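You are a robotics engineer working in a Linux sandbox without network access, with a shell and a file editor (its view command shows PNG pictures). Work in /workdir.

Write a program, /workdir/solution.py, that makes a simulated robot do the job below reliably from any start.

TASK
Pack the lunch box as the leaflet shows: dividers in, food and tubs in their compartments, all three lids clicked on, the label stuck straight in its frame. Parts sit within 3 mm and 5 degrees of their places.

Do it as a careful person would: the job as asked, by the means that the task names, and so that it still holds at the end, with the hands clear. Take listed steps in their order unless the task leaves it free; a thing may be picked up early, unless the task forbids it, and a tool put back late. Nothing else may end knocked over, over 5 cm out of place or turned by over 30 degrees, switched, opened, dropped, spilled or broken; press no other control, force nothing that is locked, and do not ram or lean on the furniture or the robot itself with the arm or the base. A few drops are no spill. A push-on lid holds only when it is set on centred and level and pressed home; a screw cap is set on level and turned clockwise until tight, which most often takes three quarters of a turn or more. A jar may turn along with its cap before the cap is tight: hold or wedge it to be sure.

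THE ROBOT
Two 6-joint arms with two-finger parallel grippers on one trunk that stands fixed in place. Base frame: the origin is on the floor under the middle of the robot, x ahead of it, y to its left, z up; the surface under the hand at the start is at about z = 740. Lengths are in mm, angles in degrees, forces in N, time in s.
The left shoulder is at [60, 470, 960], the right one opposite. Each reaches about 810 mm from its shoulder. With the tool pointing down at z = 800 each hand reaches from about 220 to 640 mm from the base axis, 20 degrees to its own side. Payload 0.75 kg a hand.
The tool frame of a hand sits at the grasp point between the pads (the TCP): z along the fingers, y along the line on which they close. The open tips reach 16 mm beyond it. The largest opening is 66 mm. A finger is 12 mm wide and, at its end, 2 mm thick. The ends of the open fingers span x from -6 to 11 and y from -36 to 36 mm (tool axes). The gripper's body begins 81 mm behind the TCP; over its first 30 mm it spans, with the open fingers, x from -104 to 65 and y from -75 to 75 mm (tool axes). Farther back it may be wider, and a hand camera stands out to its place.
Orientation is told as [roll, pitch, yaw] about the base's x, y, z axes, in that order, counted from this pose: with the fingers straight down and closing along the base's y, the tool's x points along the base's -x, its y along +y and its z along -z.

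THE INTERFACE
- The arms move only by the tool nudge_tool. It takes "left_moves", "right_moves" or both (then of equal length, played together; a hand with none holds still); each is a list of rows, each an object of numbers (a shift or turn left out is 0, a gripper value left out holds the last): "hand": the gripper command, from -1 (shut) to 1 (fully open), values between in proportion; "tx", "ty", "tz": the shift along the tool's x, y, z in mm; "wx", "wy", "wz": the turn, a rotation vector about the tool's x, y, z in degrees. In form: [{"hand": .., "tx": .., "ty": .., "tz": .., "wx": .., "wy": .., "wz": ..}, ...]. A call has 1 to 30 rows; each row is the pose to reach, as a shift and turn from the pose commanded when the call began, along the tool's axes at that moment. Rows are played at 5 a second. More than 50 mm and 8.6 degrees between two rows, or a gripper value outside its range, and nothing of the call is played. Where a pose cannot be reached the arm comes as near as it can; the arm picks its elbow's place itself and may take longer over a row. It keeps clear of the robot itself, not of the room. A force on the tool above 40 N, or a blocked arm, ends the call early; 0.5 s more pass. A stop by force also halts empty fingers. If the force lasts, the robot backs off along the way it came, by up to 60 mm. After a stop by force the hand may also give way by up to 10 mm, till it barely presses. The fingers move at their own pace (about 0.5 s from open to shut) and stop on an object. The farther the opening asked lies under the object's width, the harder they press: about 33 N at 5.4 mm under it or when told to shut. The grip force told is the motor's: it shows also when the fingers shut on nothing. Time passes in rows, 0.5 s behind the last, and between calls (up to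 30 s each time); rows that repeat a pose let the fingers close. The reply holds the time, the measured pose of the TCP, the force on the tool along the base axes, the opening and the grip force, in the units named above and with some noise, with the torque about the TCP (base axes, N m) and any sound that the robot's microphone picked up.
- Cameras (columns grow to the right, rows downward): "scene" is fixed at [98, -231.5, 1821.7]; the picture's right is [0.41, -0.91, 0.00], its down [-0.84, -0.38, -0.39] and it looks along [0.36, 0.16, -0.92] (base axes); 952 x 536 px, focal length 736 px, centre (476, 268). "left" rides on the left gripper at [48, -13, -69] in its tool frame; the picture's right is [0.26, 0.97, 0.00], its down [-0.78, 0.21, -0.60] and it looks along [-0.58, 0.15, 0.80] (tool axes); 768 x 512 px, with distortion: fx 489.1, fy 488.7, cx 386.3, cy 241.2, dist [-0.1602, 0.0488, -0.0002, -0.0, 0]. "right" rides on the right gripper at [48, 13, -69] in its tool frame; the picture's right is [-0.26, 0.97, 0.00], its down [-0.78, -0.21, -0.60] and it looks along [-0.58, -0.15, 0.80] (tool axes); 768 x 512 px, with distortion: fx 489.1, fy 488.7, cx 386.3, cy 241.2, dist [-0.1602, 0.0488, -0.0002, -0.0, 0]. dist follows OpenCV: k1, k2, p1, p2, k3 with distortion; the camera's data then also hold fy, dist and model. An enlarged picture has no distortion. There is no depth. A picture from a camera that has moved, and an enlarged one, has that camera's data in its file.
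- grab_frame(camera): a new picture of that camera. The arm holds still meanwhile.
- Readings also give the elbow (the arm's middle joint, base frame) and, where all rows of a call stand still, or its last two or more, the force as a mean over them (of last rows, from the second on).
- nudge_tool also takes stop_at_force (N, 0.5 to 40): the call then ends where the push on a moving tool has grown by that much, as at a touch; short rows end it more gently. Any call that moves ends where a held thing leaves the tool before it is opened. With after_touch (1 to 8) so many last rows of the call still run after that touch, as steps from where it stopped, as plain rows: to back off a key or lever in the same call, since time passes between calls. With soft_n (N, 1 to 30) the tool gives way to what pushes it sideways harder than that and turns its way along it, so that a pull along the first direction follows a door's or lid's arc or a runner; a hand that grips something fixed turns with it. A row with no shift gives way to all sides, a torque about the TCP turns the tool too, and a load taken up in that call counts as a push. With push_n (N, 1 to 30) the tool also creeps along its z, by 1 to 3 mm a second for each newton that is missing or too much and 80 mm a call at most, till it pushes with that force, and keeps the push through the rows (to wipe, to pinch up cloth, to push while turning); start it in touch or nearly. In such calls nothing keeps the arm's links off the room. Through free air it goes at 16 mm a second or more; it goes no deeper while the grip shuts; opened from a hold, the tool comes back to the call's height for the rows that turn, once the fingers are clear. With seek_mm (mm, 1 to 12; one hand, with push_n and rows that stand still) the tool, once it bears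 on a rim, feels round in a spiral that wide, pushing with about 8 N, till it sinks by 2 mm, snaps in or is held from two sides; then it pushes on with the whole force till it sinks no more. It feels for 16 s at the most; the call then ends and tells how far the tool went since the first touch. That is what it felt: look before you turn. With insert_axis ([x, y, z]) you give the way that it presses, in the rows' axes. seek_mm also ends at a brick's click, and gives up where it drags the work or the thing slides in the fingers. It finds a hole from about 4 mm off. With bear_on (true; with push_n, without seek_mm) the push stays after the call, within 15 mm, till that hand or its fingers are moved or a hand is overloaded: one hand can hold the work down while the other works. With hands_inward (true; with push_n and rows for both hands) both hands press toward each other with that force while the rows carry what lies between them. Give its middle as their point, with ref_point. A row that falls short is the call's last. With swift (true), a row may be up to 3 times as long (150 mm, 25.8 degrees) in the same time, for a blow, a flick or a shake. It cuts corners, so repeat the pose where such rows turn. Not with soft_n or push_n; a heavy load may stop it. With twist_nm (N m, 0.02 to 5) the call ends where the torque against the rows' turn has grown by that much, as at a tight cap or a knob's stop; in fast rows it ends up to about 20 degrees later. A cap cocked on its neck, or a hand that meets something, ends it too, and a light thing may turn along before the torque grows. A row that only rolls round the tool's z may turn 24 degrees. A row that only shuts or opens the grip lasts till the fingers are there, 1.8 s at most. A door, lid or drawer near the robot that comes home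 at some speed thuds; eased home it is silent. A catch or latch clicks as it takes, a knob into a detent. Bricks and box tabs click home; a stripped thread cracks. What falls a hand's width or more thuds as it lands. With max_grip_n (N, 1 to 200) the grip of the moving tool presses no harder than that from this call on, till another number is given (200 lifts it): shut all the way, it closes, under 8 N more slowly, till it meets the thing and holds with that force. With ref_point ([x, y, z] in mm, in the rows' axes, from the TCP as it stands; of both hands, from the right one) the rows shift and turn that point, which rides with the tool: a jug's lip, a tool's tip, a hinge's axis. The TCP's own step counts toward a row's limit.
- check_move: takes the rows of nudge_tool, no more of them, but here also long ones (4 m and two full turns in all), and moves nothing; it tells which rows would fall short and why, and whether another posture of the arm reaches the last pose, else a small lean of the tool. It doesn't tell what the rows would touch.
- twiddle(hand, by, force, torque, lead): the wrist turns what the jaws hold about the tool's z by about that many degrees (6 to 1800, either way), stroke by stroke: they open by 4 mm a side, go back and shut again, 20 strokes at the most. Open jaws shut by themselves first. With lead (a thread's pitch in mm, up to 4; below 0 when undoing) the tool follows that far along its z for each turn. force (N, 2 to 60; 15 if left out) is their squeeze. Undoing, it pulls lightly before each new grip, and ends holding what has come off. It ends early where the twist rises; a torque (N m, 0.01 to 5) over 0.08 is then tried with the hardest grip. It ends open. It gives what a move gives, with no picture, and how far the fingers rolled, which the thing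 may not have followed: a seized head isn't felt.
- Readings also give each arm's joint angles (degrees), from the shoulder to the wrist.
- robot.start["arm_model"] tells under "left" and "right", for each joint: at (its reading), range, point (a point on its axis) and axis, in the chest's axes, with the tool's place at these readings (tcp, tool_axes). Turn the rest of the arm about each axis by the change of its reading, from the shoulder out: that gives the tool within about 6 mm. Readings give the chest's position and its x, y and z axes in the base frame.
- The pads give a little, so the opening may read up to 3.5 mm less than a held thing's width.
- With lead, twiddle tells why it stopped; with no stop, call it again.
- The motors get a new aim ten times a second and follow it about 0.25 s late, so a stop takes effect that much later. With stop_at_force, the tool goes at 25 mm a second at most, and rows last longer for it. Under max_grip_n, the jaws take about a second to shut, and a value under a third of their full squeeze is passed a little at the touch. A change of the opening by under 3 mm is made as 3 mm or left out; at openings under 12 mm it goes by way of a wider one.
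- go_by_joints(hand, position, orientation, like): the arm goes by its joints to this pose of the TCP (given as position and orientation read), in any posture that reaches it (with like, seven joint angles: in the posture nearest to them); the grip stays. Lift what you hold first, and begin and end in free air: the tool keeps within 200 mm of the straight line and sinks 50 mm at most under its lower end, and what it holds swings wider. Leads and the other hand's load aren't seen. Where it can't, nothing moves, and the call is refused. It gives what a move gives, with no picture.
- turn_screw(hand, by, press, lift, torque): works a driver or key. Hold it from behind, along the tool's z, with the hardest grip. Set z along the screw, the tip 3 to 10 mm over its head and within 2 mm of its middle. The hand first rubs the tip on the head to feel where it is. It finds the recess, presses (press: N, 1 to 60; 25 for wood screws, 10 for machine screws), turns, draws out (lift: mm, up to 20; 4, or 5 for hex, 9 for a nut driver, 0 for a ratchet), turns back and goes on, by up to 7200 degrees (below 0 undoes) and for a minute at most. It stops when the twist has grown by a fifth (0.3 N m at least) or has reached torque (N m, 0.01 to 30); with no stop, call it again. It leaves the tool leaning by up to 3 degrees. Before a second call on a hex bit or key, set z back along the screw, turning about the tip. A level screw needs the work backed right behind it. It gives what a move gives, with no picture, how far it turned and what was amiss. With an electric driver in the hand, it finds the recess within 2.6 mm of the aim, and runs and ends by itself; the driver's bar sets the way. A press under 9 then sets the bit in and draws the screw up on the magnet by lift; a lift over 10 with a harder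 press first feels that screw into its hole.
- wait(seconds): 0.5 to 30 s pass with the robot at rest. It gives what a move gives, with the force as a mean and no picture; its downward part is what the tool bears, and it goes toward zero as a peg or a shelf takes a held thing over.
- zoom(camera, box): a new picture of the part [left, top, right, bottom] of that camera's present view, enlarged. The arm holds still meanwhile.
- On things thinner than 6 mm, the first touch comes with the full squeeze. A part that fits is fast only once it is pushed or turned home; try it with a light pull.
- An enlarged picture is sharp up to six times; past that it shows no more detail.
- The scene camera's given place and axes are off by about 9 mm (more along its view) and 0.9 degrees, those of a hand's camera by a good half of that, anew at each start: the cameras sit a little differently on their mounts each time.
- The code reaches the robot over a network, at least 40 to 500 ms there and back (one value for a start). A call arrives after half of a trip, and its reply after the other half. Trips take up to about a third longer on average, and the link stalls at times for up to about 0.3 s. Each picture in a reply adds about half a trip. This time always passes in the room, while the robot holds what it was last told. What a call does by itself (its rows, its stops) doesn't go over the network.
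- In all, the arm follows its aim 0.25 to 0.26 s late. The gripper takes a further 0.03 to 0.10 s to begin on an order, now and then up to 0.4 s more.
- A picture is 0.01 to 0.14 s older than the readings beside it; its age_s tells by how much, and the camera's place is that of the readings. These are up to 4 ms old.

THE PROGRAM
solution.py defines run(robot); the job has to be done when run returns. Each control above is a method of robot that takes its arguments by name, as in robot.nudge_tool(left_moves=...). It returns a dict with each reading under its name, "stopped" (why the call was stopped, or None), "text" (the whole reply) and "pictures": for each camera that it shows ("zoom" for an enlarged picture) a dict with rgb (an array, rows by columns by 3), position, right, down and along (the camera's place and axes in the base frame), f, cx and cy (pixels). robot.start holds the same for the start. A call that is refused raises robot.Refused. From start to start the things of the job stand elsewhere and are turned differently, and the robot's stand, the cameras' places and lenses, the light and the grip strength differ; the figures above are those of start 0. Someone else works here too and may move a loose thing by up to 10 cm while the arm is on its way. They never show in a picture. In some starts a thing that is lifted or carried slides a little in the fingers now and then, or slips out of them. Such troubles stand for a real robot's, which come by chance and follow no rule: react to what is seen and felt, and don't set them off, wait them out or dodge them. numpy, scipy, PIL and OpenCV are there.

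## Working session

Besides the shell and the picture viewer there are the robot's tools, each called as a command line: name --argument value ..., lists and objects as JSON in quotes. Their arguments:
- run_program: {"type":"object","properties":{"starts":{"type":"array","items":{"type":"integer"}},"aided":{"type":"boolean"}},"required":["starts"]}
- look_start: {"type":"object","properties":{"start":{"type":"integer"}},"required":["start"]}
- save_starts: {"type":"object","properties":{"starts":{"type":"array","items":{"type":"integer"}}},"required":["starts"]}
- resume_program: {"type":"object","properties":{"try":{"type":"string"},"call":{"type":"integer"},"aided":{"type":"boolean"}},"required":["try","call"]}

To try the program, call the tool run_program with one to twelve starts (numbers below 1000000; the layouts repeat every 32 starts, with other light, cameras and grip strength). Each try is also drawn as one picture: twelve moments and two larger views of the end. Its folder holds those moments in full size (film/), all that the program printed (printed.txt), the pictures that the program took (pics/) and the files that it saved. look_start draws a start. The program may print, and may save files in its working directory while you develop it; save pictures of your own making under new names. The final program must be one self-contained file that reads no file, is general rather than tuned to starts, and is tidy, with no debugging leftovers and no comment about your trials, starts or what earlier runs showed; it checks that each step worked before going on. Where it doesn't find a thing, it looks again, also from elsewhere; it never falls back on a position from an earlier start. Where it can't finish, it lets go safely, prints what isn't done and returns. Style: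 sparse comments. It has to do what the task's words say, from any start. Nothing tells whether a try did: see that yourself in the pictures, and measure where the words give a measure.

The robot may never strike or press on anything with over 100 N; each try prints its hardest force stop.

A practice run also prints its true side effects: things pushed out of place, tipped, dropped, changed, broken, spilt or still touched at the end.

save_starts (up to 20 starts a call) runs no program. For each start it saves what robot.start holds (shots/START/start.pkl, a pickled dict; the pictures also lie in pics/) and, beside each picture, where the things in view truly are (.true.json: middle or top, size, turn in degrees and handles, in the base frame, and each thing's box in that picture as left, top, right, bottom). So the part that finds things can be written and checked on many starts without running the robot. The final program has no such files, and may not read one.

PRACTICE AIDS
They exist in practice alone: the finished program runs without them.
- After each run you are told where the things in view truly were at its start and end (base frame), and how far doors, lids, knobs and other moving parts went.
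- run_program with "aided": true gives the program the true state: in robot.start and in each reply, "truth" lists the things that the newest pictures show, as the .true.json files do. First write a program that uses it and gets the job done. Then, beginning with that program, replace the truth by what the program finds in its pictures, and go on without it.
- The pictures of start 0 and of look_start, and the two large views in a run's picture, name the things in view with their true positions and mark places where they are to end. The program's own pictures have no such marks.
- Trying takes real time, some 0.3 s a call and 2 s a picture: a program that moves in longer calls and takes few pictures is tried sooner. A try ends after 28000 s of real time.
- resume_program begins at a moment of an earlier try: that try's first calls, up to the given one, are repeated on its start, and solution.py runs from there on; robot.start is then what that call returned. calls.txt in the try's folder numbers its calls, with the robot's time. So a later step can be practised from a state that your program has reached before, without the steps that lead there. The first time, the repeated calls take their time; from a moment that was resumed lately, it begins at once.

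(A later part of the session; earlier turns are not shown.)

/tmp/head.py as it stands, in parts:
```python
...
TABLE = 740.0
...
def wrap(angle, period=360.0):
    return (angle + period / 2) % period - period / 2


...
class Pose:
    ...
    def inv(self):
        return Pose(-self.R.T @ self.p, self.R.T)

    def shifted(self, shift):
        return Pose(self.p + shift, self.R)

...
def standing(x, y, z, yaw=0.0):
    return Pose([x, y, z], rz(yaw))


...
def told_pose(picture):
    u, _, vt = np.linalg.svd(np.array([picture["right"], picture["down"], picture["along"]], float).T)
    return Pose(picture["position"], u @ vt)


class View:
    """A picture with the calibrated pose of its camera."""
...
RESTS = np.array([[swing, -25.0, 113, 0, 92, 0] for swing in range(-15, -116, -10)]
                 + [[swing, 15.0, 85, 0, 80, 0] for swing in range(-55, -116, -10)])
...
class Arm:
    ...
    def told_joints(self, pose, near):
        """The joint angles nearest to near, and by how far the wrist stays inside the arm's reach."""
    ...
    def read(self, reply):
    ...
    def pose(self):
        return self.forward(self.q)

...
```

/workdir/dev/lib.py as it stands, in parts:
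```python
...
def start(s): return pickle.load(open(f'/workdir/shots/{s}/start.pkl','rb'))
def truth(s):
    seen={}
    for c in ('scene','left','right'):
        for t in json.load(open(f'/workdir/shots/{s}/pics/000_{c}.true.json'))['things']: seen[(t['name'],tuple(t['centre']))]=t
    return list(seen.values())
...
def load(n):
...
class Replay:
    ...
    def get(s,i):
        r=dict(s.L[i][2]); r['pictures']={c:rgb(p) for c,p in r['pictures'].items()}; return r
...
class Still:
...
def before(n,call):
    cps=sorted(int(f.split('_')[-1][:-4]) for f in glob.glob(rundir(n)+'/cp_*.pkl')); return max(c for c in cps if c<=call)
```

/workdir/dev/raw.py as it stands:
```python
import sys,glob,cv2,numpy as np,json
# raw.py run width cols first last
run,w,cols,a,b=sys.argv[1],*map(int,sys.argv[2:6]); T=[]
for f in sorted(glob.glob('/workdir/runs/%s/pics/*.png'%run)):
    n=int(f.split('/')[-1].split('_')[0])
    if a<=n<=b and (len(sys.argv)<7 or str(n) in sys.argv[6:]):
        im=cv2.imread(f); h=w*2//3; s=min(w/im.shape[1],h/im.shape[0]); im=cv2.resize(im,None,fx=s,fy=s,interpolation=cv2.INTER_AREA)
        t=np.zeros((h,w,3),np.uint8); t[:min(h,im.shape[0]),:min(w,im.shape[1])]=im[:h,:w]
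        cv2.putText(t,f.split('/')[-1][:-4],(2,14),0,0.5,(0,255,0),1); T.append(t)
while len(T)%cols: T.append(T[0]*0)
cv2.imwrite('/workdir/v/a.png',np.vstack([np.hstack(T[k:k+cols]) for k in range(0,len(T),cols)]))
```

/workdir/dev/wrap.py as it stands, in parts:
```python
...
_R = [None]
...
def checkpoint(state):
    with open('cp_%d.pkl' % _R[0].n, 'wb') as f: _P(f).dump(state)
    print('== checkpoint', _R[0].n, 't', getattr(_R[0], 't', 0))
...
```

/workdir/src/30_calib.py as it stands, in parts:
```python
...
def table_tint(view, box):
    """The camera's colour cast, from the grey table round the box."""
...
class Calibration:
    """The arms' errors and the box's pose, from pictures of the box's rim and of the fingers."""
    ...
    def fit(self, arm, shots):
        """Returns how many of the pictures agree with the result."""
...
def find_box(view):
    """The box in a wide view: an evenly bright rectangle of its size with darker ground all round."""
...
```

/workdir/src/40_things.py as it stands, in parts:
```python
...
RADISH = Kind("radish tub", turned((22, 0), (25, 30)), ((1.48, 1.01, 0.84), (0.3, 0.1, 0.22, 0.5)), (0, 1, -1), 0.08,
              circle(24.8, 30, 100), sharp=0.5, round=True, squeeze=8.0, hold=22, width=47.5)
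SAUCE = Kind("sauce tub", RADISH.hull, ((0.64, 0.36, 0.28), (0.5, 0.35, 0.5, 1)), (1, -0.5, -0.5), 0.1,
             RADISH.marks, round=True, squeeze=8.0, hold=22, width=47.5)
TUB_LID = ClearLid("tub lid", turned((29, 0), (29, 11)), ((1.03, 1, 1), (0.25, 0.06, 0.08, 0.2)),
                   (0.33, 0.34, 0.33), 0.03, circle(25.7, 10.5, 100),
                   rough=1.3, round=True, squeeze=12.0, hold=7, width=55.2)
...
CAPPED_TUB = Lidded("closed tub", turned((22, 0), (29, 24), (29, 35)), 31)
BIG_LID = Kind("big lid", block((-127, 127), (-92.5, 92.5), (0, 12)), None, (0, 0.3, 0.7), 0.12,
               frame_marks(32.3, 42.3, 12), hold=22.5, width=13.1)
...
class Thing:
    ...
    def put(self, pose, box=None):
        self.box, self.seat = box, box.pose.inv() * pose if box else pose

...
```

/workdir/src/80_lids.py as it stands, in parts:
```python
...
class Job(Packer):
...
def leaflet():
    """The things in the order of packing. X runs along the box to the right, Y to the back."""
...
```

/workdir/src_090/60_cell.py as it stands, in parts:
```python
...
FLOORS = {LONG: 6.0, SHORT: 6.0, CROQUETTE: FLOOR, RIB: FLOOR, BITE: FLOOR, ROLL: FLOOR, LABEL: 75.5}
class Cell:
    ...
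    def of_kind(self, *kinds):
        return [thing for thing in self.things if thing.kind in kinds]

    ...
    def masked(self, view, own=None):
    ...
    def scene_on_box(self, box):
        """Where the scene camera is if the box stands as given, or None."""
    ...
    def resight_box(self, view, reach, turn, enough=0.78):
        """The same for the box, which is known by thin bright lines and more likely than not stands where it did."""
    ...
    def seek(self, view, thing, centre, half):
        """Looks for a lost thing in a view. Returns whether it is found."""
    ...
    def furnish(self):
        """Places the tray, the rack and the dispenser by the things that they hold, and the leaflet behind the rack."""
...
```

View /workdir/v/b.png

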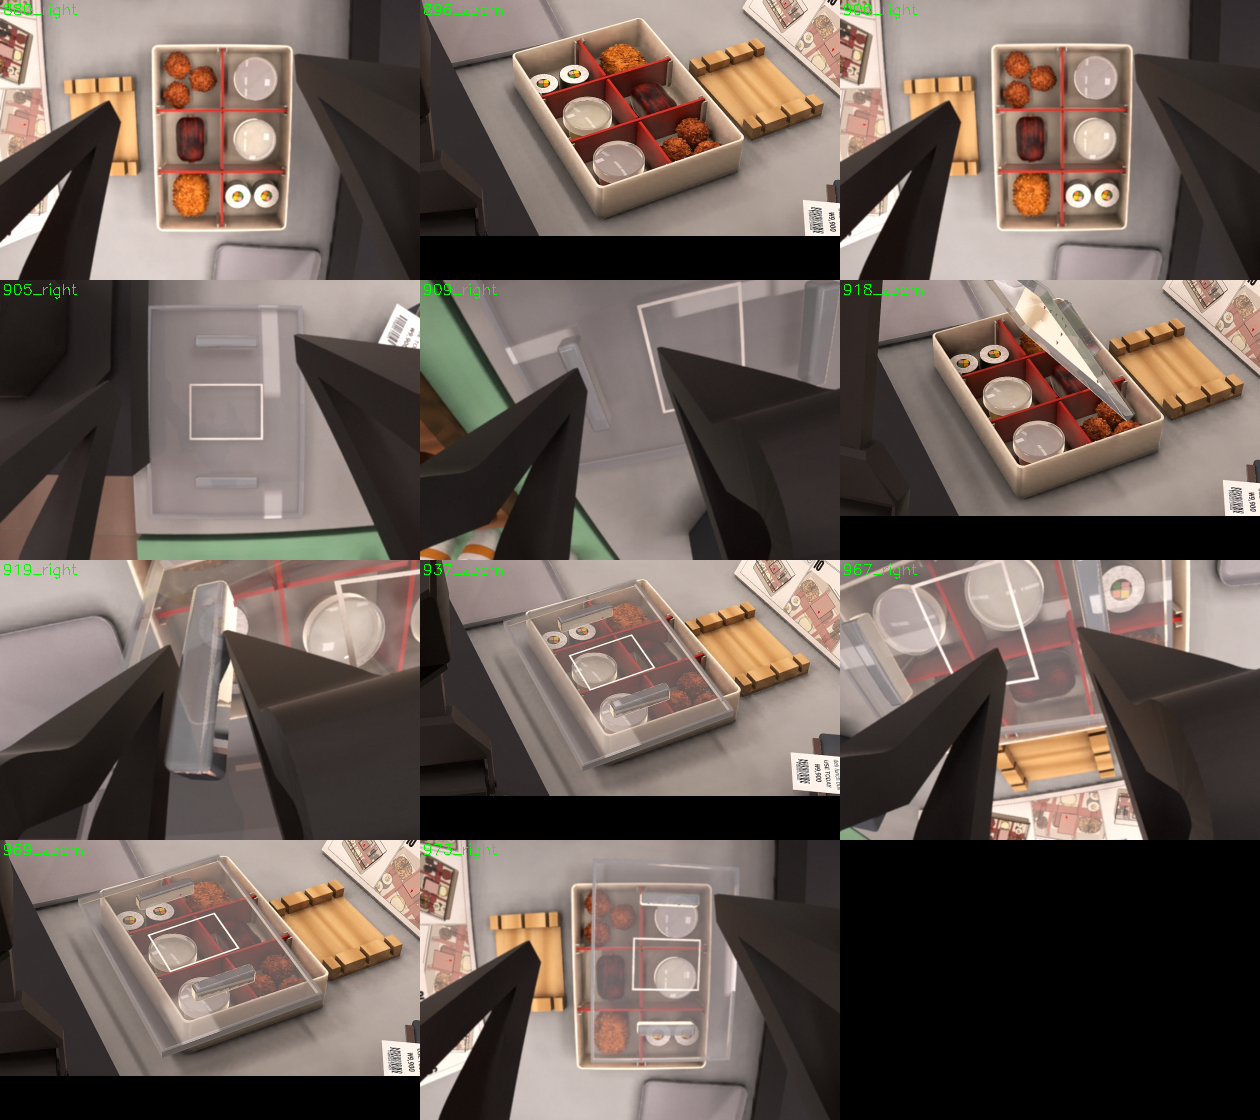

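```bash
cd /workdir && python3 dev/raw.py 109_start460 760 2 909 937 && cp v/a.png v/b.png; cat t_458b.py; grep -n "BIG_LID\|HANDLES" src/40_things.py src/50_plan.py; for n in 905 909 919; do python3 -c "
import json;d=json.load(open('runs/109_start460/pics/${n}_right.json'));print($n,{k:d[k] for k in ('position','along','right')})"; done; cat runs/109_start460/pics/918_zoom.json
```

```text
exec(open('/workdir/dev/lib.py').read())
def P(f):
    p=json.load(open(f[:-3]+'json')); p['rgb']=cv2.imread(f)[...,::-1].copy(); return p
run,s='105_start458',458
ALL=sorted(glob.glob('/workdir/runs/%s/pics/*.png'%run)); num=lambda f:int(os.path.basename(f).split('_')[0])
files=[f for f in ALL if 4<=num(f)<=74]
st=start(s); c=Job(Still(st),leaflet())
zooms=[f for f in files if 'zoom' in f]
def scene(centre=None,half=None):
    if centre is None:
        c.wide=View(P([f for f in files if 'scene' in f][0]),c.scene_pose); return c.wide
    return View(P(zooms.pop(0)),c.scene_pose,c.scene_white)
c.scene=scene
box=find_box(c.scene()); before=c.scene_on_box(box); c.scene_white=table_tint(c.wide,box)
offset=(c.scene_pose.p-before.p)*[1,1,0]; box,before=box.shifted(offset),before.shifted(offset); c.scene_pose=before
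cal=Calibration(c.arms,box)
for arm in c.arms:
    shots=[(arm.told_joints(told_pose(p)*arm.told_mount.inv(),np.zeros(6))[0],p) for p in map(P,[f for f in files if arm.side in f])]
    print(arm.side,'agree',cal.fit(arm,shots))
after=c.scene_on_box(box); c.box.put(cal.box); c.home=cal.box.p; c.scene_pose=cal.box*box.inv()*after
print('box',cal.box.p,cal.box.yaw)
T=truth(s); used=set()
for t,w in zip(c.things,['long','short','short','croq','rib','bite','bite','bite','roll','roll','radish','sauce','tub lid','tub lid',None,'label']):
    if w:
        x=next(x for x in T if w in x['name'] and id(x) not in used); used.add(id(x))
        t.put(standing(*x['centre'][:2],TABLE+FLOORS.get(t.kind,0),x['yaw']))
c.furnish()
c.things[7].put(standing(235,368,TABLE+FLOOR,0))
for t in c.things[:7]: t.put(c.box.pose*t.place,c.box)
for a in c.arms: a.q=RESTS[5].copy()

f=[f for f in ALL if num(f)==446][0]; v=View(P(f),c.scene_pose,c.scene_white)
_d=dbg; dbg=lambda *a:None; true_seat=lambda t:''
c.resight_box(v,130,50); c.resight_box(v,12,4); c.inside_view=lambda:v; c.inspect(); del c.inside_view, c.scene
w=open('/workdir/dev/wrap.py').read(); exec(w[:w.index('class _Log')].replace('def dbg','def _dbg')); _R[0]=c.robot; c.robot.n=403
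os.chdir('/workdir/runs/105_start458'); checkpoint(c); os.chdir('/workdir')
th=c.things[6]
for k in range(3):
    sol=c.solids(th); print(k,th.place.to(th.seat)[:2])
    for arm in c.arms:
        p=best_plan([arm],BITE,th.pose,c.box.pose*th.place,sol,c.leaflet,(4,2.5,1))
        if not p: print('   ',arm.side,None); continue
        tool=th.pose*p.taking; B=c.box.pose.R.T
        print('   ',arm.side,'cost %.1f gap %.1f'%(p.cost,p.gap),'z',B@tool.R[:,2],'y',B@tool.R[:,1],'tips %.1f'%p.taking(TIP)[2],'room %.1f'%clearance([tool],hand_points(p.gap),sol)[0],arm.joints(tool))
    c.loosen(th)
src/40_things.py:7:HANDLES = (-78, 78)
src/40_things.py:77:        needed = 0.8 if self is BIG_LID and pose.p[2] < TABLE + 10 else self.sharp
src/40_things.py:78:        return pose if fitting > needed and visible > (0.14 if self is BIG_LID else 0.2) else None
src/40_things.py:242:BIG_LID = Kind("big lid", block((-127, 127), (-92.5, 92.5), (0, 12)), None, (0, 0.3, 0.7), 0.12,
src/40_things.py:247:CLOSED_BOX = Kind("box", block((-127, 127), (-92.5, 92.5), (0, 53.5)), None, BIG_LID.channels, BIG_LID.contrast,
src/50_plan.py:95:    elif kind is BIG_LID:
src/50_plan.py:96:        spots, pitches = [(0, x, 0, 90) for x in HANDLES], range(-30, 31, 10)
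src/50_plan.py:150:    return 14.0 if kind is BIG_LID else min(2 * kind.half[1], kind.width + 3.5 - (kind.rough > 1.5))
905 {'position': [241.4, -545.6, 1057.0], 'along': [-0.0692, -0.0436, -0.9966], 'right': [0.9976, -0.0139, -0.0686]}
909 {'position': [173.7, -574.6, 922.1], 'along': [0.5535, -0.1815, -0.8129], 'right': [0.2538, 0.9663, -0.0429]}
919 {'position': [395.5, -131.4, 950.6], 'along': [-0.5136, 0.1216, -0.8494], 'right': [-0.2198, -0.9755, -0.0068]}
{"position": [8.1, -917.5, 1468.2], "right": [0.9156, -0.402, 0.0], "down": [-0.2718, -0.6191, -0.7367], "along": [0.2962, 0.6746, -0.6762], "f": 2047.3, "cx": 366.4, "cy": 268.0, "age_s": 0.025}
```

View /workdir/v/b.png

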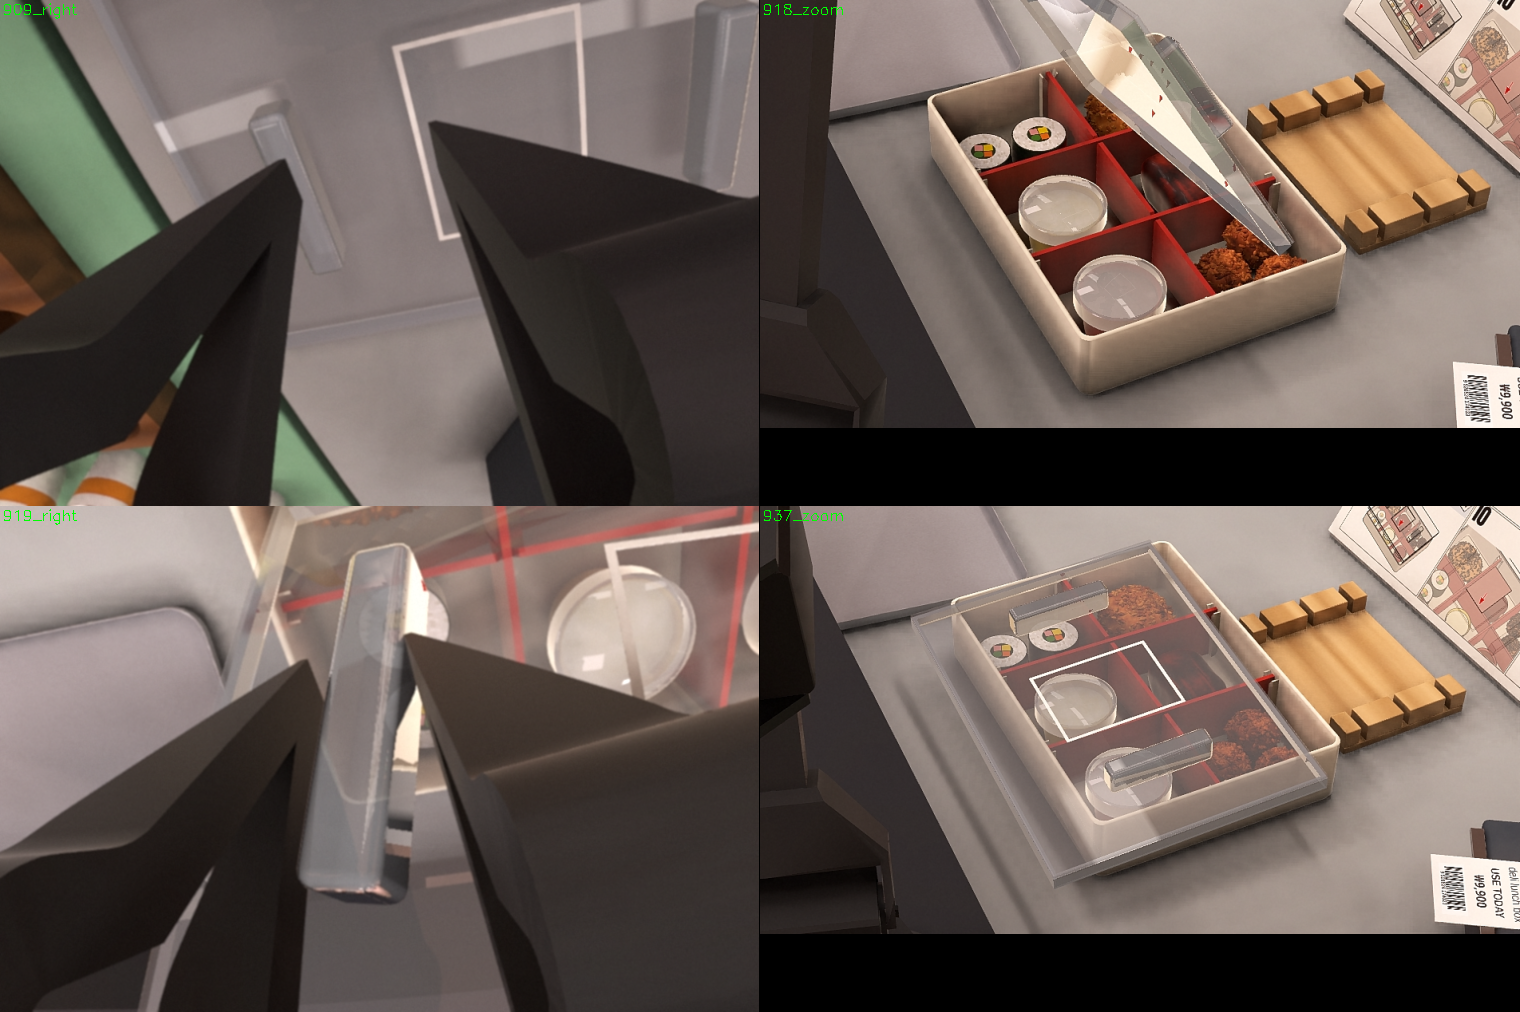

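save_starts --starts '[460,467]'

```text
shots/460: start.pkl, pics/000_scene.true.json, pics/000_right.true.json, pics/000_left.true.json
shots/467: start.pkl, pics/000_scene.true.json, pics/000_right.true.json, pics/000_left.true.json
```

```bash
cd /workdir && sed -n 1,175p src/50_plan.py; sed -n 55,82p src/40_things.py; sed -n 238,252p src/40_things.py; cat dev/lib.py; ls runs/109_start460/pics | grep png | sort -n | head -32 | tr '\n' ' '
```

```text
# ---------------------------------------------------------------- room and grasps

PAD = np.array([3.0, 0.0, 11.0])
HAND_BODY = [((-32, 28), (-75, 75), (-105, -81)), ((-45, 40), (-45, 45), (-215, -105)),
             ((38, 62), (-25, 25), (-84, -60)), ((-104, -45), (-24, 24), (-135, -97))]


def finger(gap, side, depths):
    return np.vstack([block(np.linspace(-1.45 - 0.35 * t, 8.47 + 0.2 * t, 4),
                            side * (gap / 2 + np.array([0.094 * t, 1.5 + 0.44 * min(t, 58)])), [16 - t])
                      for t in depths])


@functools.lru_cache(64)
def hand_points(gap):
    """Points on the hand's surface, in tool axes."""
    depths = np.r_[0:48:1.5, 48:98:7]
    body = [block(*(np.linspace(a, b, int((b - a) / 25) + 2) for a, b in part)) for part in HAND_BODY]
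    return np.vstack([finger(gap, 1, depths), finger(gap, -1, depths)] + body)


def arm_parts(arm, q):
    """The arm as convex bodies."""
    tool, q = arm.forward(q), q + arm.offset
    elbow = arm.shoulder + arm.upper * (rz(arm.sense * q[0]) @ ry(q[1] + arm.crook))[:, 2]
    cube = block(*[(-38, 38)] * 3)
    return ([tool(finger(arm.width, side, np.arange(0, 98, 4))) for side in (1, -1)]
            + [tool(np.vstack([block((-15, 0, 21), side * (arm.width / 2 + np.array([0.08 * (16 - z), 16, 31])), [z])
                               for z in (-30, -55, -81)])) for side in (1, -1)]
            + [tool(block(*part)) for part in HAND_BODY]
            + [np.vstack([elbow + cube, end + cube]) for end in (arm.shoulder, tool([0, 0, -arm.hand]))])


class Solid:
    """A block that stands on the origin of its pose; corner rounds its upright edges and bevel its level ones."""

    def __init__(self, pose, a, b, height, corner=0.0, bevel=0.0):
        self.pose, self.half = pose * Pose([0, 0, height / 2]), np.array([a, b, height / 2])
        self.corner, self.bevel = corner, bevel

    def distance(self, points):
        d = np.abs((points - self.pose.p) @ self.pose.R) - self.half + [self.corner, self.corner, self.bevel]
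        out = np.maximum(d, 0)
        flat = np.hypot(out[..., 0], out[..., 1]) + np.minimum(d[..., :2].max(-1), 0) - self.corner + self.bevel
        return np.hypot(np.maximum(flat, 0), out[..., 2]) + np.minimum(np.maximum(flat, d[..., 2]), 0) - self.bevel

    def corners(self):
        return self.pose(block(*[(-h, h) for h in self.half]))


PLATFORM = Solid(standing(-124, 0, 0), 300, 650, 862)


def solid_of(kind, pose):
    return Solid(pose, *kind.half, kind.height, kind.corner, 11.0 * (kind.rough > 1.5))


def walls(pose, a, b, height, thickness):
    return ([Solid(pose * Pose([s * (a - thickness / 2), 0, 0]), thickness / 2, b, height) for s in (1, -1)]
            + [Solid(pose * Pose([0, s * (b - thickness / 2), 0]), a, thickness / 2, height) for s in (1, -1)])


def clearance(poses, points, solids, most=30.0):
    """For each pose, how near its points come to any of the solids."""
    cloud = np.array([pose(points) for pose in poses])
    least = np.full(len(poses), most)
    for solid in solids:
        extent = np.abs(solid.pose.R) @ solid.half + most
        low = cloud[..., 2].min(0) < solid.pose.p[2] + extent[2]
        if low.any():
            near = (np.abs(cloud[:, low, :2] - solid.pose.p[:2]) < extent[:2]).all(-1).any(1)
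            least[near] = np.minimum(least[near], solid.distance(cloud[near][:, low]).min(1))
    return least


def elbow_room(kind, poses, solids):
    """The same for a rounded thing, and below zero by how deep it would be inside them."""
    radius = (kind.half[1] + kind.height / 2) / 2
    core = kind.hull[::4] * [*(1 - radius / kind.half), 0] + UP * kind.height / 2
    return clearance(poses, core, solids) - radius


@functools.lru_cache(None)
def grasps(kind):
    """Tool poses in the thing's axes, each as (cost, on taking it, once it hangs in the fingers)."""
    spots, rolls, pitches = [(0, 0, 0, 0), (1.5, 0, 3, 0), (4, 0, 5.5, 0)], [0], range(-40, 41, 10)
    upright = kind in (LONG, SHORT)
    if kind in (TUB_LID, CAPPED_TUB, RADISH, SAUCE):
        spots, pitches = spots[:1 if kind.rough > 1 else 3], [*pitches, -35, 35, -45, 45]
    elif upright:
        spots = [(abs(x) / 25, x, 0, 0) for x in ((0, -40, 40) if kind is LONG else (-24, 24))]
        rolls, pitches = [0, -4, 4, -8, 8, -13, 13, -18, 18, -24, 24, -30, 30], range(-30, 31, 10)
    elif kind is BIG_LID:
        spots, pitches = [(0, x, 0, 90) for x in HANDLES], range(-30, 31, 10)
    elif kind.rough > 1.5:
        rolls, pitches = [0, -12, 12, -20, 20, -23, 23] if kind.round else [0, -6, 6], [*pitches, -5, 5]
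    options = []
    for (cost, x, z, yaw), pitch, roll in itertools.product(spots, pitches, rolls):
        if abs(roll) * z > 100:
            continue
        if upright:
            rise = abs(roll) / 5 + min(5, abs(roll) / 2.6)
        else:
            rise = abs(roll) / 9 + min(abs(pitch) / 14, 2.1) * (kind is TUB_LID)
        taking = standing(x, 0, kind.hold + z + rise, yaw) * Pose(R=rx(roll) @ ry(pitch) @ DOWNWARD) * Pose(-PAD)
        hanging = standing(x, 0, kind.hold) * Pose(R=ry(pitch) @ DOWNWARD) * Pose(-PAD) if upright else taking
        cost += (pitch / 15) ** 2 + abs(pitch) / 20 + abs(roll) * (1 if upright else (1 + z) / 8)
        options.append((cost, taking, hanging))
    return sorted(options, key=lambda entry: entry[0])


def turns(kind, pose):
    return [pose * Pose(R=rz(angle)) for angle in range(0, 360, 15 if kind.round else 180)]


def reach_cost(arm, tool, rise):
    """What speaks against a posture, and its joint angles; None where the tool can't be there and rise from it."""
    span = max(norm(tool.up(z)([0, 0, -arm.hand]) - arm.shoulder) for z in (0, rise))
    spare = arm.upper + arm.fore - span
    q = arm.joints(tool, None, 4, np.array([8, 1, 8, 8, 8, 8])) if 4 < spare < 385 else None
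    if q is None or q[4] < 10:
        return None
    stretch = max(0, 14 - spare) ** 2 / 8 + max(0, 30 - spare) ** 2 / 120 + max(0, 70 - spare) / 25
    return stretch + max(0, 16 - q[4]) / 4 + (q[5] / 140) ** 4 + (q[3] / 60) ** 2, q


def stances(arm, poses, grasp, points, solids, soft):
    """The poses of a thing at which this grasp is possible, as (cost, pose, joint angles)."""
    options = [(pose, reach_cost(arm, pose * grasp, TABLE + 65 - pose.p[2])) for pose in poses]
    options = [(pose, *found) for pose, found in options if found]
    if not options:
        return []
    tools = [pose * grasp for pose, _, _ in options]
    room, far = clearance(tools, points, solids, 8.0), clearance(tools, points, soft, 15.0)
    return [(cost + 0.5 * max(0, 5 - r) ** 2 + (15 - f) / 10, pose, q)
            for (pose, cost, q), r, f in zip(options, room, far) if r > -0.7]


class Plan:
    """One arm takes a thing and sets it down at the pose end. The tool's poses are in the thing's axes."""

    def __init__(self, cost, arm, taking, hanging, end, gap):
        self.cost, self.arm, self.taking, self.hanging, self.end, self.gap = cost, arm, taking, hanging, end, gap


def grip_width(kind):
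    """The opening at which the fingers touch a thing."""
    return 14.0 if kind is BIG_LID else min(2 * kind.half[1], kind.width + 3.5 - (kind.rough > 1.5))


def best_plan(arms, kind, start, end, solids, soft, margins=(7, 4.5), dislike=None):
    """The cheapest way to bring a thing from start to end; margins are each finger's play as it is taken."""
    best, narrow = None, hand_points(min(OPENING, grip_width(kind) + 2))
    near = norm(start.p - end.p) < 15
    for (cost, taking, hanging), arm in itertools.product(grasps(kind), arms):
        if best and cost > best.cost:
            break
        ends = [entry for entry in stances(arm, turns(kind, end), hanging, narrow, solids, soft)
                if not best or cost + entry[0] < best.cost]
        lean = 180 - hanging.tilt
        for extra, margin in enumerate(margins if ends else ()):
            gap = min(OPENING, grip_width(kind) + 2 * margin)
            low = max(0, 3.2 - taking(hand_points(gap))[:, 2].min())
            # Fingers with little play catch on a roll's flat top.
            tight = 1.5 * extra + 7 * (kind is ROLL and margin < 2)
            starts = stances(arm, turns(kind, start), taking, np.vstack([hand_points(gap), narrow]), solids, soft)
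            for (a, first, p), (b, last, q) in itertools.product(starts, ends):
                total = cost + tight + 2 * low ** 2 + a + b + abs(p[5] - q[5]) / 120 * (1 + lean / 8)
                total += (dislike(arm, q) if dislike else 0) + 4 * (near and abs(p[5] - q[5]) > 12)
                if not best or total < best.cost:
                    turn = start.inv() * first
                    total += 3 * (kind in (CROQUETTE, RIB) and abs(wrap(last.yaw - turn.yaw - end.yaw)) > 90)
                    if not best or total < best.cost:
    def __init__(self, name, hull, colour=None, channels=(0, 0, -1), contrast=0.2, marks=None, rough=1.0,
                 sharp=None, round=False, squeeze=200.0, hold=14.0, width=2.0):
        self.name, self.hull, self.colour, self.channels, self.contrast = name, hull, colour, channels, contrast
        self.marks, self.rough, self.round, self.squeeze, self.hold = marks, rough, round, squeeze, hold
        self.half, self.height = np.ptp(hull[:, :2], axis=0) / 2, hull[:, 2].max()
        self.corner = 0.0 if len(hull) == 8 else self.half[1] * (1.0 if round else 0.6)
        self.level = self.height / 2 if marks is None else marks[0, 0, 2]
        self.boxed, self.width, self.sharp = self, width, sharp or 0.3 + 0.3 / rough ** 2

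    def outline(self, pose, eye):
        """In the thing's own axes."""
        if self.marks is not None:
            return self.marks
        return silhouette(self.hull, pose.inv()(eye), 1.0 + self.half[0] / 60)

    def image(self, rgb, brightness):
        return rgb @ np.float32(self.channels) / np.float32(brightness * self.contrast)

    def traced(self, view, pose):
        """The pose nearby at which the outline lies on the picture's edges, or None."""
        pose, fitting, visible = fit_pose(self, pose, [view], reach=2.5)
        dbg("      traced", self.name, pose.p, "%.1f fit %.2f vis %.2f like %.2f" % (pose.yaw, fitting, visible, self.likeness(view, pose)), truth_of("", pose.p))
        needed = 0.8 if self is BIG_LID and pose.p[2] < TABLE + 10 else self.sharp
        return pose if fitting > needed and visible > (0.14 if self is BIG_LID else 0.2) else None

    def likeness(self, view, pose):
        """How well the colour at a pose suits this kind, from 0 to 1."""
        ring = circle(1, 0, 16)[0] * np.r_[self.half, 0]
                   (0.33, 0.34, 0.33), 0.03, circle(25.7, 10.5, 100),
                   rough=1.3, round=True, squeeze=12.0, hold=7, width=55.2)
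TUB_LID.boxed = Lidded("tub lid", TUB_LID.hull, TUB_LID.hold)
CAPPED_TUB = Lidded("closed tub", turned((22, 0), (29, 24), (29, 35)), 31)
BIG_LID = Kind("big lid", block((-127, 127), (-92.5, 92.5), (0, 12)), None, (0, 0.3, 0.7), 0.12,
               frame_marks(32.3, 42.3, 12), hold=22.5, width=13.1)
LABEL = Kind("label", block((-25, 25), (-35, 35), (0, 0.2)), ((1.65, 1, 1), (0.35, 0.12, 0.15, 9)), (1, 0, 0),
             marks=rectangle(25, 35, 0, 1.5, 1.5), sharp=0.8)
BAND = Band("band", block((-25, 25), (-8.55, 8.55), (0, 0.2)), marks=rectangle(25, 8.55, 0, 1, 1))
CLOSED_BOX = Kind("box", block((-127, 127), (-92.5, 92.5), (0, 53.5)), None, BIG_LID.channels, BIG_LID.contrast,
                  frame_marks(32.3, 42.3, 53.5))
LUNCH_BOX = OpenBox("box", block((-123, 123), (-88.5, 88.5), (0, 50)), None, (0.33, 0.34, 0.33), 0.12, RIM_LINE)


class Thing:
import sys, glob, pickle, os, json
sys.path.insert(0,'/workdir/dev')
exec(''.join(open(f).read() for f in sorted(glob.glob('/workdir/src/*.py'))), globals())
from sheet import sheet, save
np.set_printoptions(precision=2, suppress=True, linewidth=200)
def start(s): return pickle.load(open(f'/workdir/shots/{s}/start.pkl','rb'))
def truth(s):
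    seen={}
    for c in ('scene','left','right'):
        for t in json.load(open(f'/workdir/shots/{s}/pics/000_{c}.true.json'))['things']: seen[(t['name'],tuple(t['centre']))]=t
    return list(seen.values())
def rundir(n):
    return sorted(glob.glob(f'/workdir/runs/{int(n):03d}_*'))[0] if str(n).isdigit() else sorted(glob.glob(f'/workdir/runs/{n}*'))[0]
def load(n):
    d=rundir(n); f=open(d+'/log.pkl','rb'); L=[]
    while True:
        try: L.append(pickle.load(f))
        except EOFError: break
    files=sorted(glob.glob(d+'/pics/*.png'),key=lambda s:int(os.path.basename(s).split('_')[0])); by={}
    for x in files: by.setdefault(x.split('_')[-1][:-4],[]).append(x)
    for name,kw,r in L:
        for c,p in r['pictures'].items(): p['file']=by[c].pop(0)
    return L
def rgb(p):
    p=dict(p); p['rgb']=cv2.imread(p['file'])[...,::-1].copy(); return p
class Done(BaseException): pass
class Replay:
    class Refused(Exception): pass
    def __init__(s,n):
        s.L=load(n); s.n=0; s.start=s.get(0)
    def get(s,i):
        r=dict(s.L[i][2]); r['pictures']={c:rgb(p) for c,p in r['pictures'].items()}; return r
    def __getattr__(s,name):
        def call(**kw):
            s.n+=1
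            if s.n>=len(s.L) or s.L[s.n][0]!=name: raise Done(f'diverged at {s.n} {name}')
            return s.get(s.n)
        return call
class Still:
    def __init__(s,st): s.start=st
def draw(view,P,col=(0,255,0),im=None,r=1):
    im=np.clip(view.rgb,0,255).astype(np.uint8) if im is None else im
    for u in view.project(np.reshape(P,(-1,3))):
        if np.abs(u).max()<5000: cv2.circle(im,tuple(np.round(u*16).astype(int).tolist()),int(16*r),col,-1,cv2.LINE_AA,4)
    return im

def true_scene(s):
    st=start(s); p=st['pictures']['scene']; v=View(p,told_pose(p))
    ts=[t for t in json.load(open(f'/workdir/shots/{s}/pics/000_scene.true.json'))['things'] if 'box' in t and max(t['size'])<75]
    X=np.array([t['centre'] for t in ts]); uv=np.array([[(t['box'][0]+t['box'][2])/2,(t['box'][1]+t['box'][3])/2] for t in ts])
    x=solve(lambda y:(v.project(X,v.pose.nudged(y))-uv).ravel()/0.6,np.zeros(6),[9,9,12,1,1,1],scale=2.0,rounds=8)[0]
    return v.pose.nudged(x)

def dbg(*a): print(*a)
def checkpoint(s): pass
def truth_of(*a): return ''
def pic(n,call):
    f=glob.glob(rundir(n)+'/pics/%03d_*.png'%call)[0]; p=json.load(open(f[:-3]+'json')) if os.path.exists(f[:-3]+'json') else {}
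    return f
def views(n):
    L=load(n); f=open(rundir(n)+'/views.pkl','rb'); out={}; src=open(rundir(n)+'/solution.py').read()
    first=int(src.split('\n_CALL=')[1].split()[0]) if '\n_CALL=' in src else 0
    class Lazy(dict):
        def __getitem__(s,k):
            c,p,R,h,w=dict.__getitem__(s,k); r=L[c-first][2]; v=View(rgb(list(r['pictures'].values())[0]),Pose(p,R),w)
            v.hidden=np.unpackbits(h)[:v.hidden.size].reshape(v.hidden.shape).astype(bool); v.truth=r.get('truth'); v.name=list(r['pictures'])[0]+str(L[c-first][1].get('camera')); return v
    out=Lazy()
    while True:
        try: e=pickle.load(f); out[e[0]]=e
        except EOFError: return out
def state(n,call,robot=None):
    class U(pickle.Unpickler):
        def persistent_load(s,i): return robot if i in('robot','reply') else globals()[i[2:]] if i[0]=='g' else np.zeros(eval(i[2:]),np.uint8)
    return U(open(rundir(n)+'/cp_%d.pkl'%call,'rb')).load()
def overlay(v,items=(),dim=True):
    im=np.clip(v.rgb,0,255).astype(np.uint8)
    if dim: im[cv2.morphologyEx(v.hidden.view(np.uint8),cv2.MORPH_GRADIENT,np.ones((2,2)))>0]=(0,120,255)
    for k,P in items: draw(v,P(k.outline(P,v.pose.p)[0]),im=im,r=0.8)
    return im
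def edgeview(v,k,P,mm=3,crop=None,scale=1):
    """outline (green) and found edges (red)"""
    sc=v.pixels_per_mm(P.p); img=cv2.GaussianBlur(k.image(v.rgb,v.brightness),(0,0),max(0.5,0.2*k.rough*sc))
    o=placed(P,k.outline(P,v.pose.p)); ok,uv,nrm,vis=v.edges(img,o,max(2,round(mm*sc)),0.3/max(1,0.25*k.rough*sc))
    pu=v.project(o[0]); lo=np.maximum(pu.min(0)-20,0).astype(int); hi=np.minimum(pu.max(0)+20,v.size).astype(int)
    im=overlay(v)[lo[1]:hi[1],lo[0]:hi[0]]; scale=crop/max(im.shape[:2]) if crop else scale
    im=cv2.resize(im,None,fx=scale,fy=scale,interpolation=cv2.INTER_CUBIC)
    for pts,col in ((pu,(0,255,0)),(uv[ok],(0,0,255))):
        for u in pts: cv2.circle(im,tuple(np.round(((u-lo+0.5)*scale-0.5)*16).astype(int).tolist()),20,col,-1,cv2.LINE_AA,4)
    return im
def before(n,call):
    cps=sorted(int(f.split('_')[-1][:-4]) for f in glob.glob(rundir(n)+'/cp_*.pkl')); return max(c for c in cps if c<=call)
000_left.png 000_right.png 000_scene.png 004_scene.png 005_zoom.png 015_right.png 019_right.png 023_right.png 027_right.png 031_right.png 035_right.png 039_right.png 050_left.png 054_left.png 057_left.png 061_left.png 064_left.png 068_left.png 071_left.png 074_zoom.png 075_zoom.png 078_zoom.png 080_zoom.png 081_zoom.png 082_zoom.png 087_left.png 093_right.png 102_right.png 112_zoom.png 113_right.png 118_zoom.png 120_zoom.png 
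```

```bash
cd /workdir && cat > t_460.py <<'E'
exec(open('/workdir/dev/lib.py').read())
def P(f):
    p=json.load(open(f[:-3]+'json')); p['rgb']=cv2.imread(f)[...,::-1].copy(); return p
run,s='109_start460',460
ALL=sorted(glob.glob('/workdir/runs/%s/pics/*.png'%run)); num=lambda f:int(os.path.basename(f).split('_')[0])
F=lambda n:P([f for f in ALL if num(f)==n][0])
files=[f for f in ALL if 4<=num(f)<=74]
st=start(s); c=Job(Still(st),leaflet())
zooms=[f for f in files if 'zoom' in f]
def scene(centre=None,half=None):
    if centre is None:
        c.wide=View(P([f for f in files if 'scene' in f][0]),c.scene_pose); return c.wide
    return View(P(zooms.pop(0)),c.scene_pose,c.scene_white)
c.scene=scene
box=find_box(c.scene()); before=c.scene_on_box(box); c.scene_white=table_tint(c.wide,box)
offset=(c.scene_pose.p-before.p)*[1,1,0]; box,before=box.shifted(offset),before.shifted(offset); c.scene_pose=before
cal=Calibration(c.arms,box)
for arm in c.arms:
    shots=[(arm.told_joints(told_pose(p)*arm.told_mount.inv(),np.zeros(6))[0],p) for p in map(P,[f for f in files if arm.side in f])]
    print(arm.side,'agree',cal.fit(arm,shots))
after=c.scene_on_box(box); c.box.put(cal.box); c.home=cal.box.p; c.scene_pose=cal.box*box.inv()*after
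print('box',cal.box.p,cal.box.yaw)
T=truth(s); used=set()
for t,w in zip(c.things,['long','short','short','croq','rib','bite','bite','bite','roll','roll','radish','sauce','tub lid','tub lid',None,'label']):
    if w:
        x=next(x for x in T if w in x['name'] and id(x) not in used); used.add(id(x))
        t.put(standing(*x['centre'][:2],TABLE+FLOORS.get(t.kind,0),x['yaw']))
c.furnish()
for t in c.things[:12]: t.put(c.box.pose*t.place,c.box)
for t in c.of_kind(TUB_LID): c.things.remove(t)
for t in c.of_kind(RADISH,SAUCE): t.kind=CAPPED_TUB
for a in c.arms: a.q=RESTS[5].copy()
del c.scene
def S(n): return View(F(n),c.scene_pose,c.scene_white)
def H(n,arm=None):
    arm=arm or c.right; p=F(n); arm.q=arm.told_joints(told_pose(p)*arm.told_mount.inv(),np.zeros(6))[0]
    return c.masked(View(p,arm.pose*arm.mount,arm.white),arm)
v=S(896); c.resight_box(v,130,50); c.resight_box(v,12,4)
lid=c.of_kind(BIG_LID)[0]
v=H(905); print(c.seek(v,lid,np.array([230,-570.]),np.array([80,80.])),lid.pose.p,lid.pose.yaw)
w=open('/workdir/dev/wrap.py').read(); exec(w[:w.index('class _Log')].replace('def dbg','def _dbg')); _R[0]=c.robot; c.robot.n=839
os.chdir('/workdir/runs/109_start460'); checkpoint(c); os.chdir('/workdir')
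E
time python3 t_460.py; ls runs/109_start460; cat dev/wrap.py; cat dev/x_458.py dev/x_common.py dev/x_all.py dev/build.sh
```

```text
   scene [-9.4   8.62 -2.86  0.19  0.3  -1.25] 334 334
right agree 6
left agree 7
   scene [-0.01  0.03 -0.3   0.01 -0.   -0.01] 279 279
box [ 339.93 -213.49  740.  ] -87.94740417757895
      sight box [ 349.51 -205.29  740.  ] -88.2 score 1 fit 1.00 vis 1.00 
      sight box [ 349.51 -205.29  740.  ] -88.2 score 1 fit 1.00 vis 1.00 
      traced big lid [ 260.91 -548.13  740.  ] -90.8 fit 1.00 vis 1.00 like 1.00 
True [ 260.91 -548.13  740.  ] -90.77932701754561
== checkpoint 839 t 0
calls.txt
cp_839.pkl
film
film.png
pics
printed.txt
solution.py


import pickle as _pickle, sys as _sys, traceback as _tb, time as _time, io as _io, base64 as _b64, zlib as _zlib
np.set_printoptions(precision=2, suppress=True, linewidth=220)
_R = [None]
def dbg(*a):
    print('[%d]' % getattr(_R[0], 'n', 0), *a)
def truth_of(word, near=None):
    ts = [t for t in (getattr(_R[0], 'truth', None) or []) if word in t['name']]
    if near is not None: ts = sorted(ts, key=lambda t: norm(np.array(t['centre'][:2]) - near[:2]))[:1]
    return [(t['centre'], t['yaw'], t['tilt']) for t in ts]
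class _P(_pickle.Pickler):
    def persistent_id(s, o):
        if o is _R[0]: return 'robot'
        if isinstance(o, (type, Kind)):
            for k, v in list(globals().items()):
                if v is o and not k.startswith('_'): return 'g:' + k
        if isinstance(o, np.ndarray) and o.size > 20000: return 'z:' + repr(o.shape)
        if isinstance(o, dict) and 'pictures' in o: return 'reply'
class _U(_pickle.Unpickler):
    def persistent_load(s, i):
        return _R[0] if i == 'robot' else _R[0].start if i == 'reply' else globals()[i[2:]] if i[0] == 'g' else np.zeros(eval(i[2:]), np.uint8)
def checkpoint(state):
    with open('cp_%d.pkl' % _R[0].n, 'wb') as f: _P(f).dump(state)
    print('== checkpoint', _R[0].n, 't', getattr(_R[0], 't', 0))
def restored():
    s = globals().get('_STATE')
    if s: _R[0].n = _CALL
    return s and _U(_io.BytesIO(_zlib.decompress(_b64.b64decode(s)))).load()
class _Log:
    def __init__(s, robot):
        s._r = robot; s.start = robot.start; s.Refused = robot.Refused; s.n = 0; s.truth = robot.start.get('truth'); s.t = 0
        s._f = open('log.pkl', 'wb'); s._put('start', {}, robot.start)
    def _put(s, name, kw, r):
        r = dict(r); r['pictures'] = {c: {k: v for k, v in p.items() if k != 'rgb'} for c, p in r.get('pictures', {}).items()}
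        _pickle.dump((name, kw, r), s._f); s._f.flush()
    def __getattr__(s, name):
        def call(**kw):
            try: r = getattr(s._r, name)(**kw)
            except s.Refused as e: print('   <refused>', name, e, kw if name[0] == 'g' else ''); raise
            s._put(name, kw, r); s.n += 1; s.t = r.get('time_s', s.t)
            if r.get('pictures') and 'truth' in r: s.truth = r['truth']
            if r.get('stopped') or r.get('heard') or 'out of reach' in r['text']:
                print('   <call %d t=%s>' % (s.n, r.get('time_s')), r.get('stopped'), [l for l in r['text'].split('\n') if 'heard' in l or 'out of reach' in l])
            return r
        return call
_glance, _scene = Cell.glance, Cell.scene
def _keep(v):
    with open('views.pkl', 'ab') as f: _pickle.dump((_R[0].n, v.pose.p, v.pose.R, np.packbits(v.hidden), v.white), f)
    return v
Cell.glance = lambda s, *a: _keep(_glance(s, *a))
Cell.scene = lambda s, *a: _keep(_scene(s, *a))
_run = run
def run(robot):
    out = _sys.stdout; _sys.stdout = open('dev.txt', 'w', buffering=1); t0 = _time.time()
    try:
        _R[0] = _Log(robot); _run(_R[0])
    except Exception:
        _tb.print_exc(file=_sys.stdout); print(_tb.format_exc()[-300:], file=out)
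    finally:
        print('real %.0f s, cpu %.0f s, sim %s' % (_time.time() - t0, _time.process_time(), _R[0].t)); _sys.stdout = out
def true_seat(thing):
    b = truth_of('cream lunch'); word = {'rice roll': 'roll', 'tub lid': 'round tub', 'closed tub': ' tub lid'}.get(thing.kind.name, thing.kind.name); t = truth_of(word, thing.pose.p)
    if not b or not t: return ''
    box = standing(*b[0][0][:2], TABLE, b[0][1] + round(wrap(thing.box.pose.yaw - b[0][1]) / 180) * 180)
    box = standing(*box.p, box.yaw + 0.5 * np.clip(wrap(thing.box.pose.yaw - box.yaw), -0.5, 0.5))
    return 'true', (box.inv()(t[0][0]) - thing.place.p - UP * thing.kind.height / 2).round(1), round(wrap(t[0][1] - box.yaw - thing.place.yaw, 180)), t[0][2]
Solid.bevel = 0.0
Arm.force = property(lambda s: np.array(s.reply[s.side + "_ft_force"], float))
Mishap.report = lambda s: dbg("   mishap", s)

def run(robot):
    c = boot(robot)
    try:
        for a in c.arms: a.command = a.sent = a.q.copy(); a.gap = a.width
        contents = [t for t in c.things if t.kind not in (TUB_LID, BIG_LID, LABEL)]
        c.inspect()
        c.pack(contents[:8])
        print('DONE')
    except (Failed, robot.Refused) as reason:
        print('FAILED', reason); _tb.print_exc(file=_sys.stdout); c.let_go()


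def boot(robot):
    c = restored()
    if c:
        for a in c.arms:
            a.read(robot.start)
            if not hasattr(a, 'calibrated'): a.calibrated = a.offset
        for t in c.things + [c.box]:
            t.tries = 0
            for k, v in vars(Thing(LUNCH_BOX)).items():
                if not hasattr(t, k): setattr(t, k, v)
    else:
        c = Job(robot, leaflet()); c.calibrate(); dbg('box', c.box.pose.p, c.box.pose.yaw, truth_of('cream lunch'), [a.white for a in c.arms], c.scene_white)
        c.survey()
        for t in c.things:
            dbg('SURVEY', t.kind.name, t.pose.p, '%.0f' % t.pose.yaw, [x for x in sorted(robot.start.get('truth') or [], key=lambda x: norm(x['centre'][:2] - t.pose.p[:2]))[:1] for x in [(x['name'], t.pose.p[:2] - x['centre'][:2])]])
    return c


def run(robot):
    c = boot(robot)
    try:
        contents = [t for t in c.things if t.kind not in (TUB_LID, BIG_LID, LABEL)]
        if c.box.kind is LUNCH_BOX:
            c.pack(contents)
            for tub in c.of_kind(RADISH, SAUCE): c.cap(tub, contents)
            c.make_room(contents); c.close()
        c.stick()
        print('DONE')
    except (Failed, robot.Refused) as reason:
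        print('FAILED', reason); _tb.print_exc(file=_sys.stdout); c.let_go()
#!/bin/bash
# build.sh final | build.sh [-r RUN CALL] [extra dev files]
cd /workdir
if [ "$1" = final ]; then cat src/*.py | grep -v -E '^\s*(dbg|checkpoint)\(' > solution.py
else
  cat src/*.py > solution.py
  if [ "$1" = -r ]; then
    python3 -c "
import glob,base64,zlib
f=glob.glob('runs/$2*/cp_$3.pkl')[0]
print('\n_CALL=$3\n_STATE=%r'%base64.b64encode(zlib.compress(open(f,'rb').read())).decode())" >> solution.py || exit 1
    shift 3
  fi
  cat "$@" dev/wrap.py >> solution.py
fi
python3 -m py_compile solution.py
real	0m36.156s
user	0m33.050s
sys	0m0.285s
```

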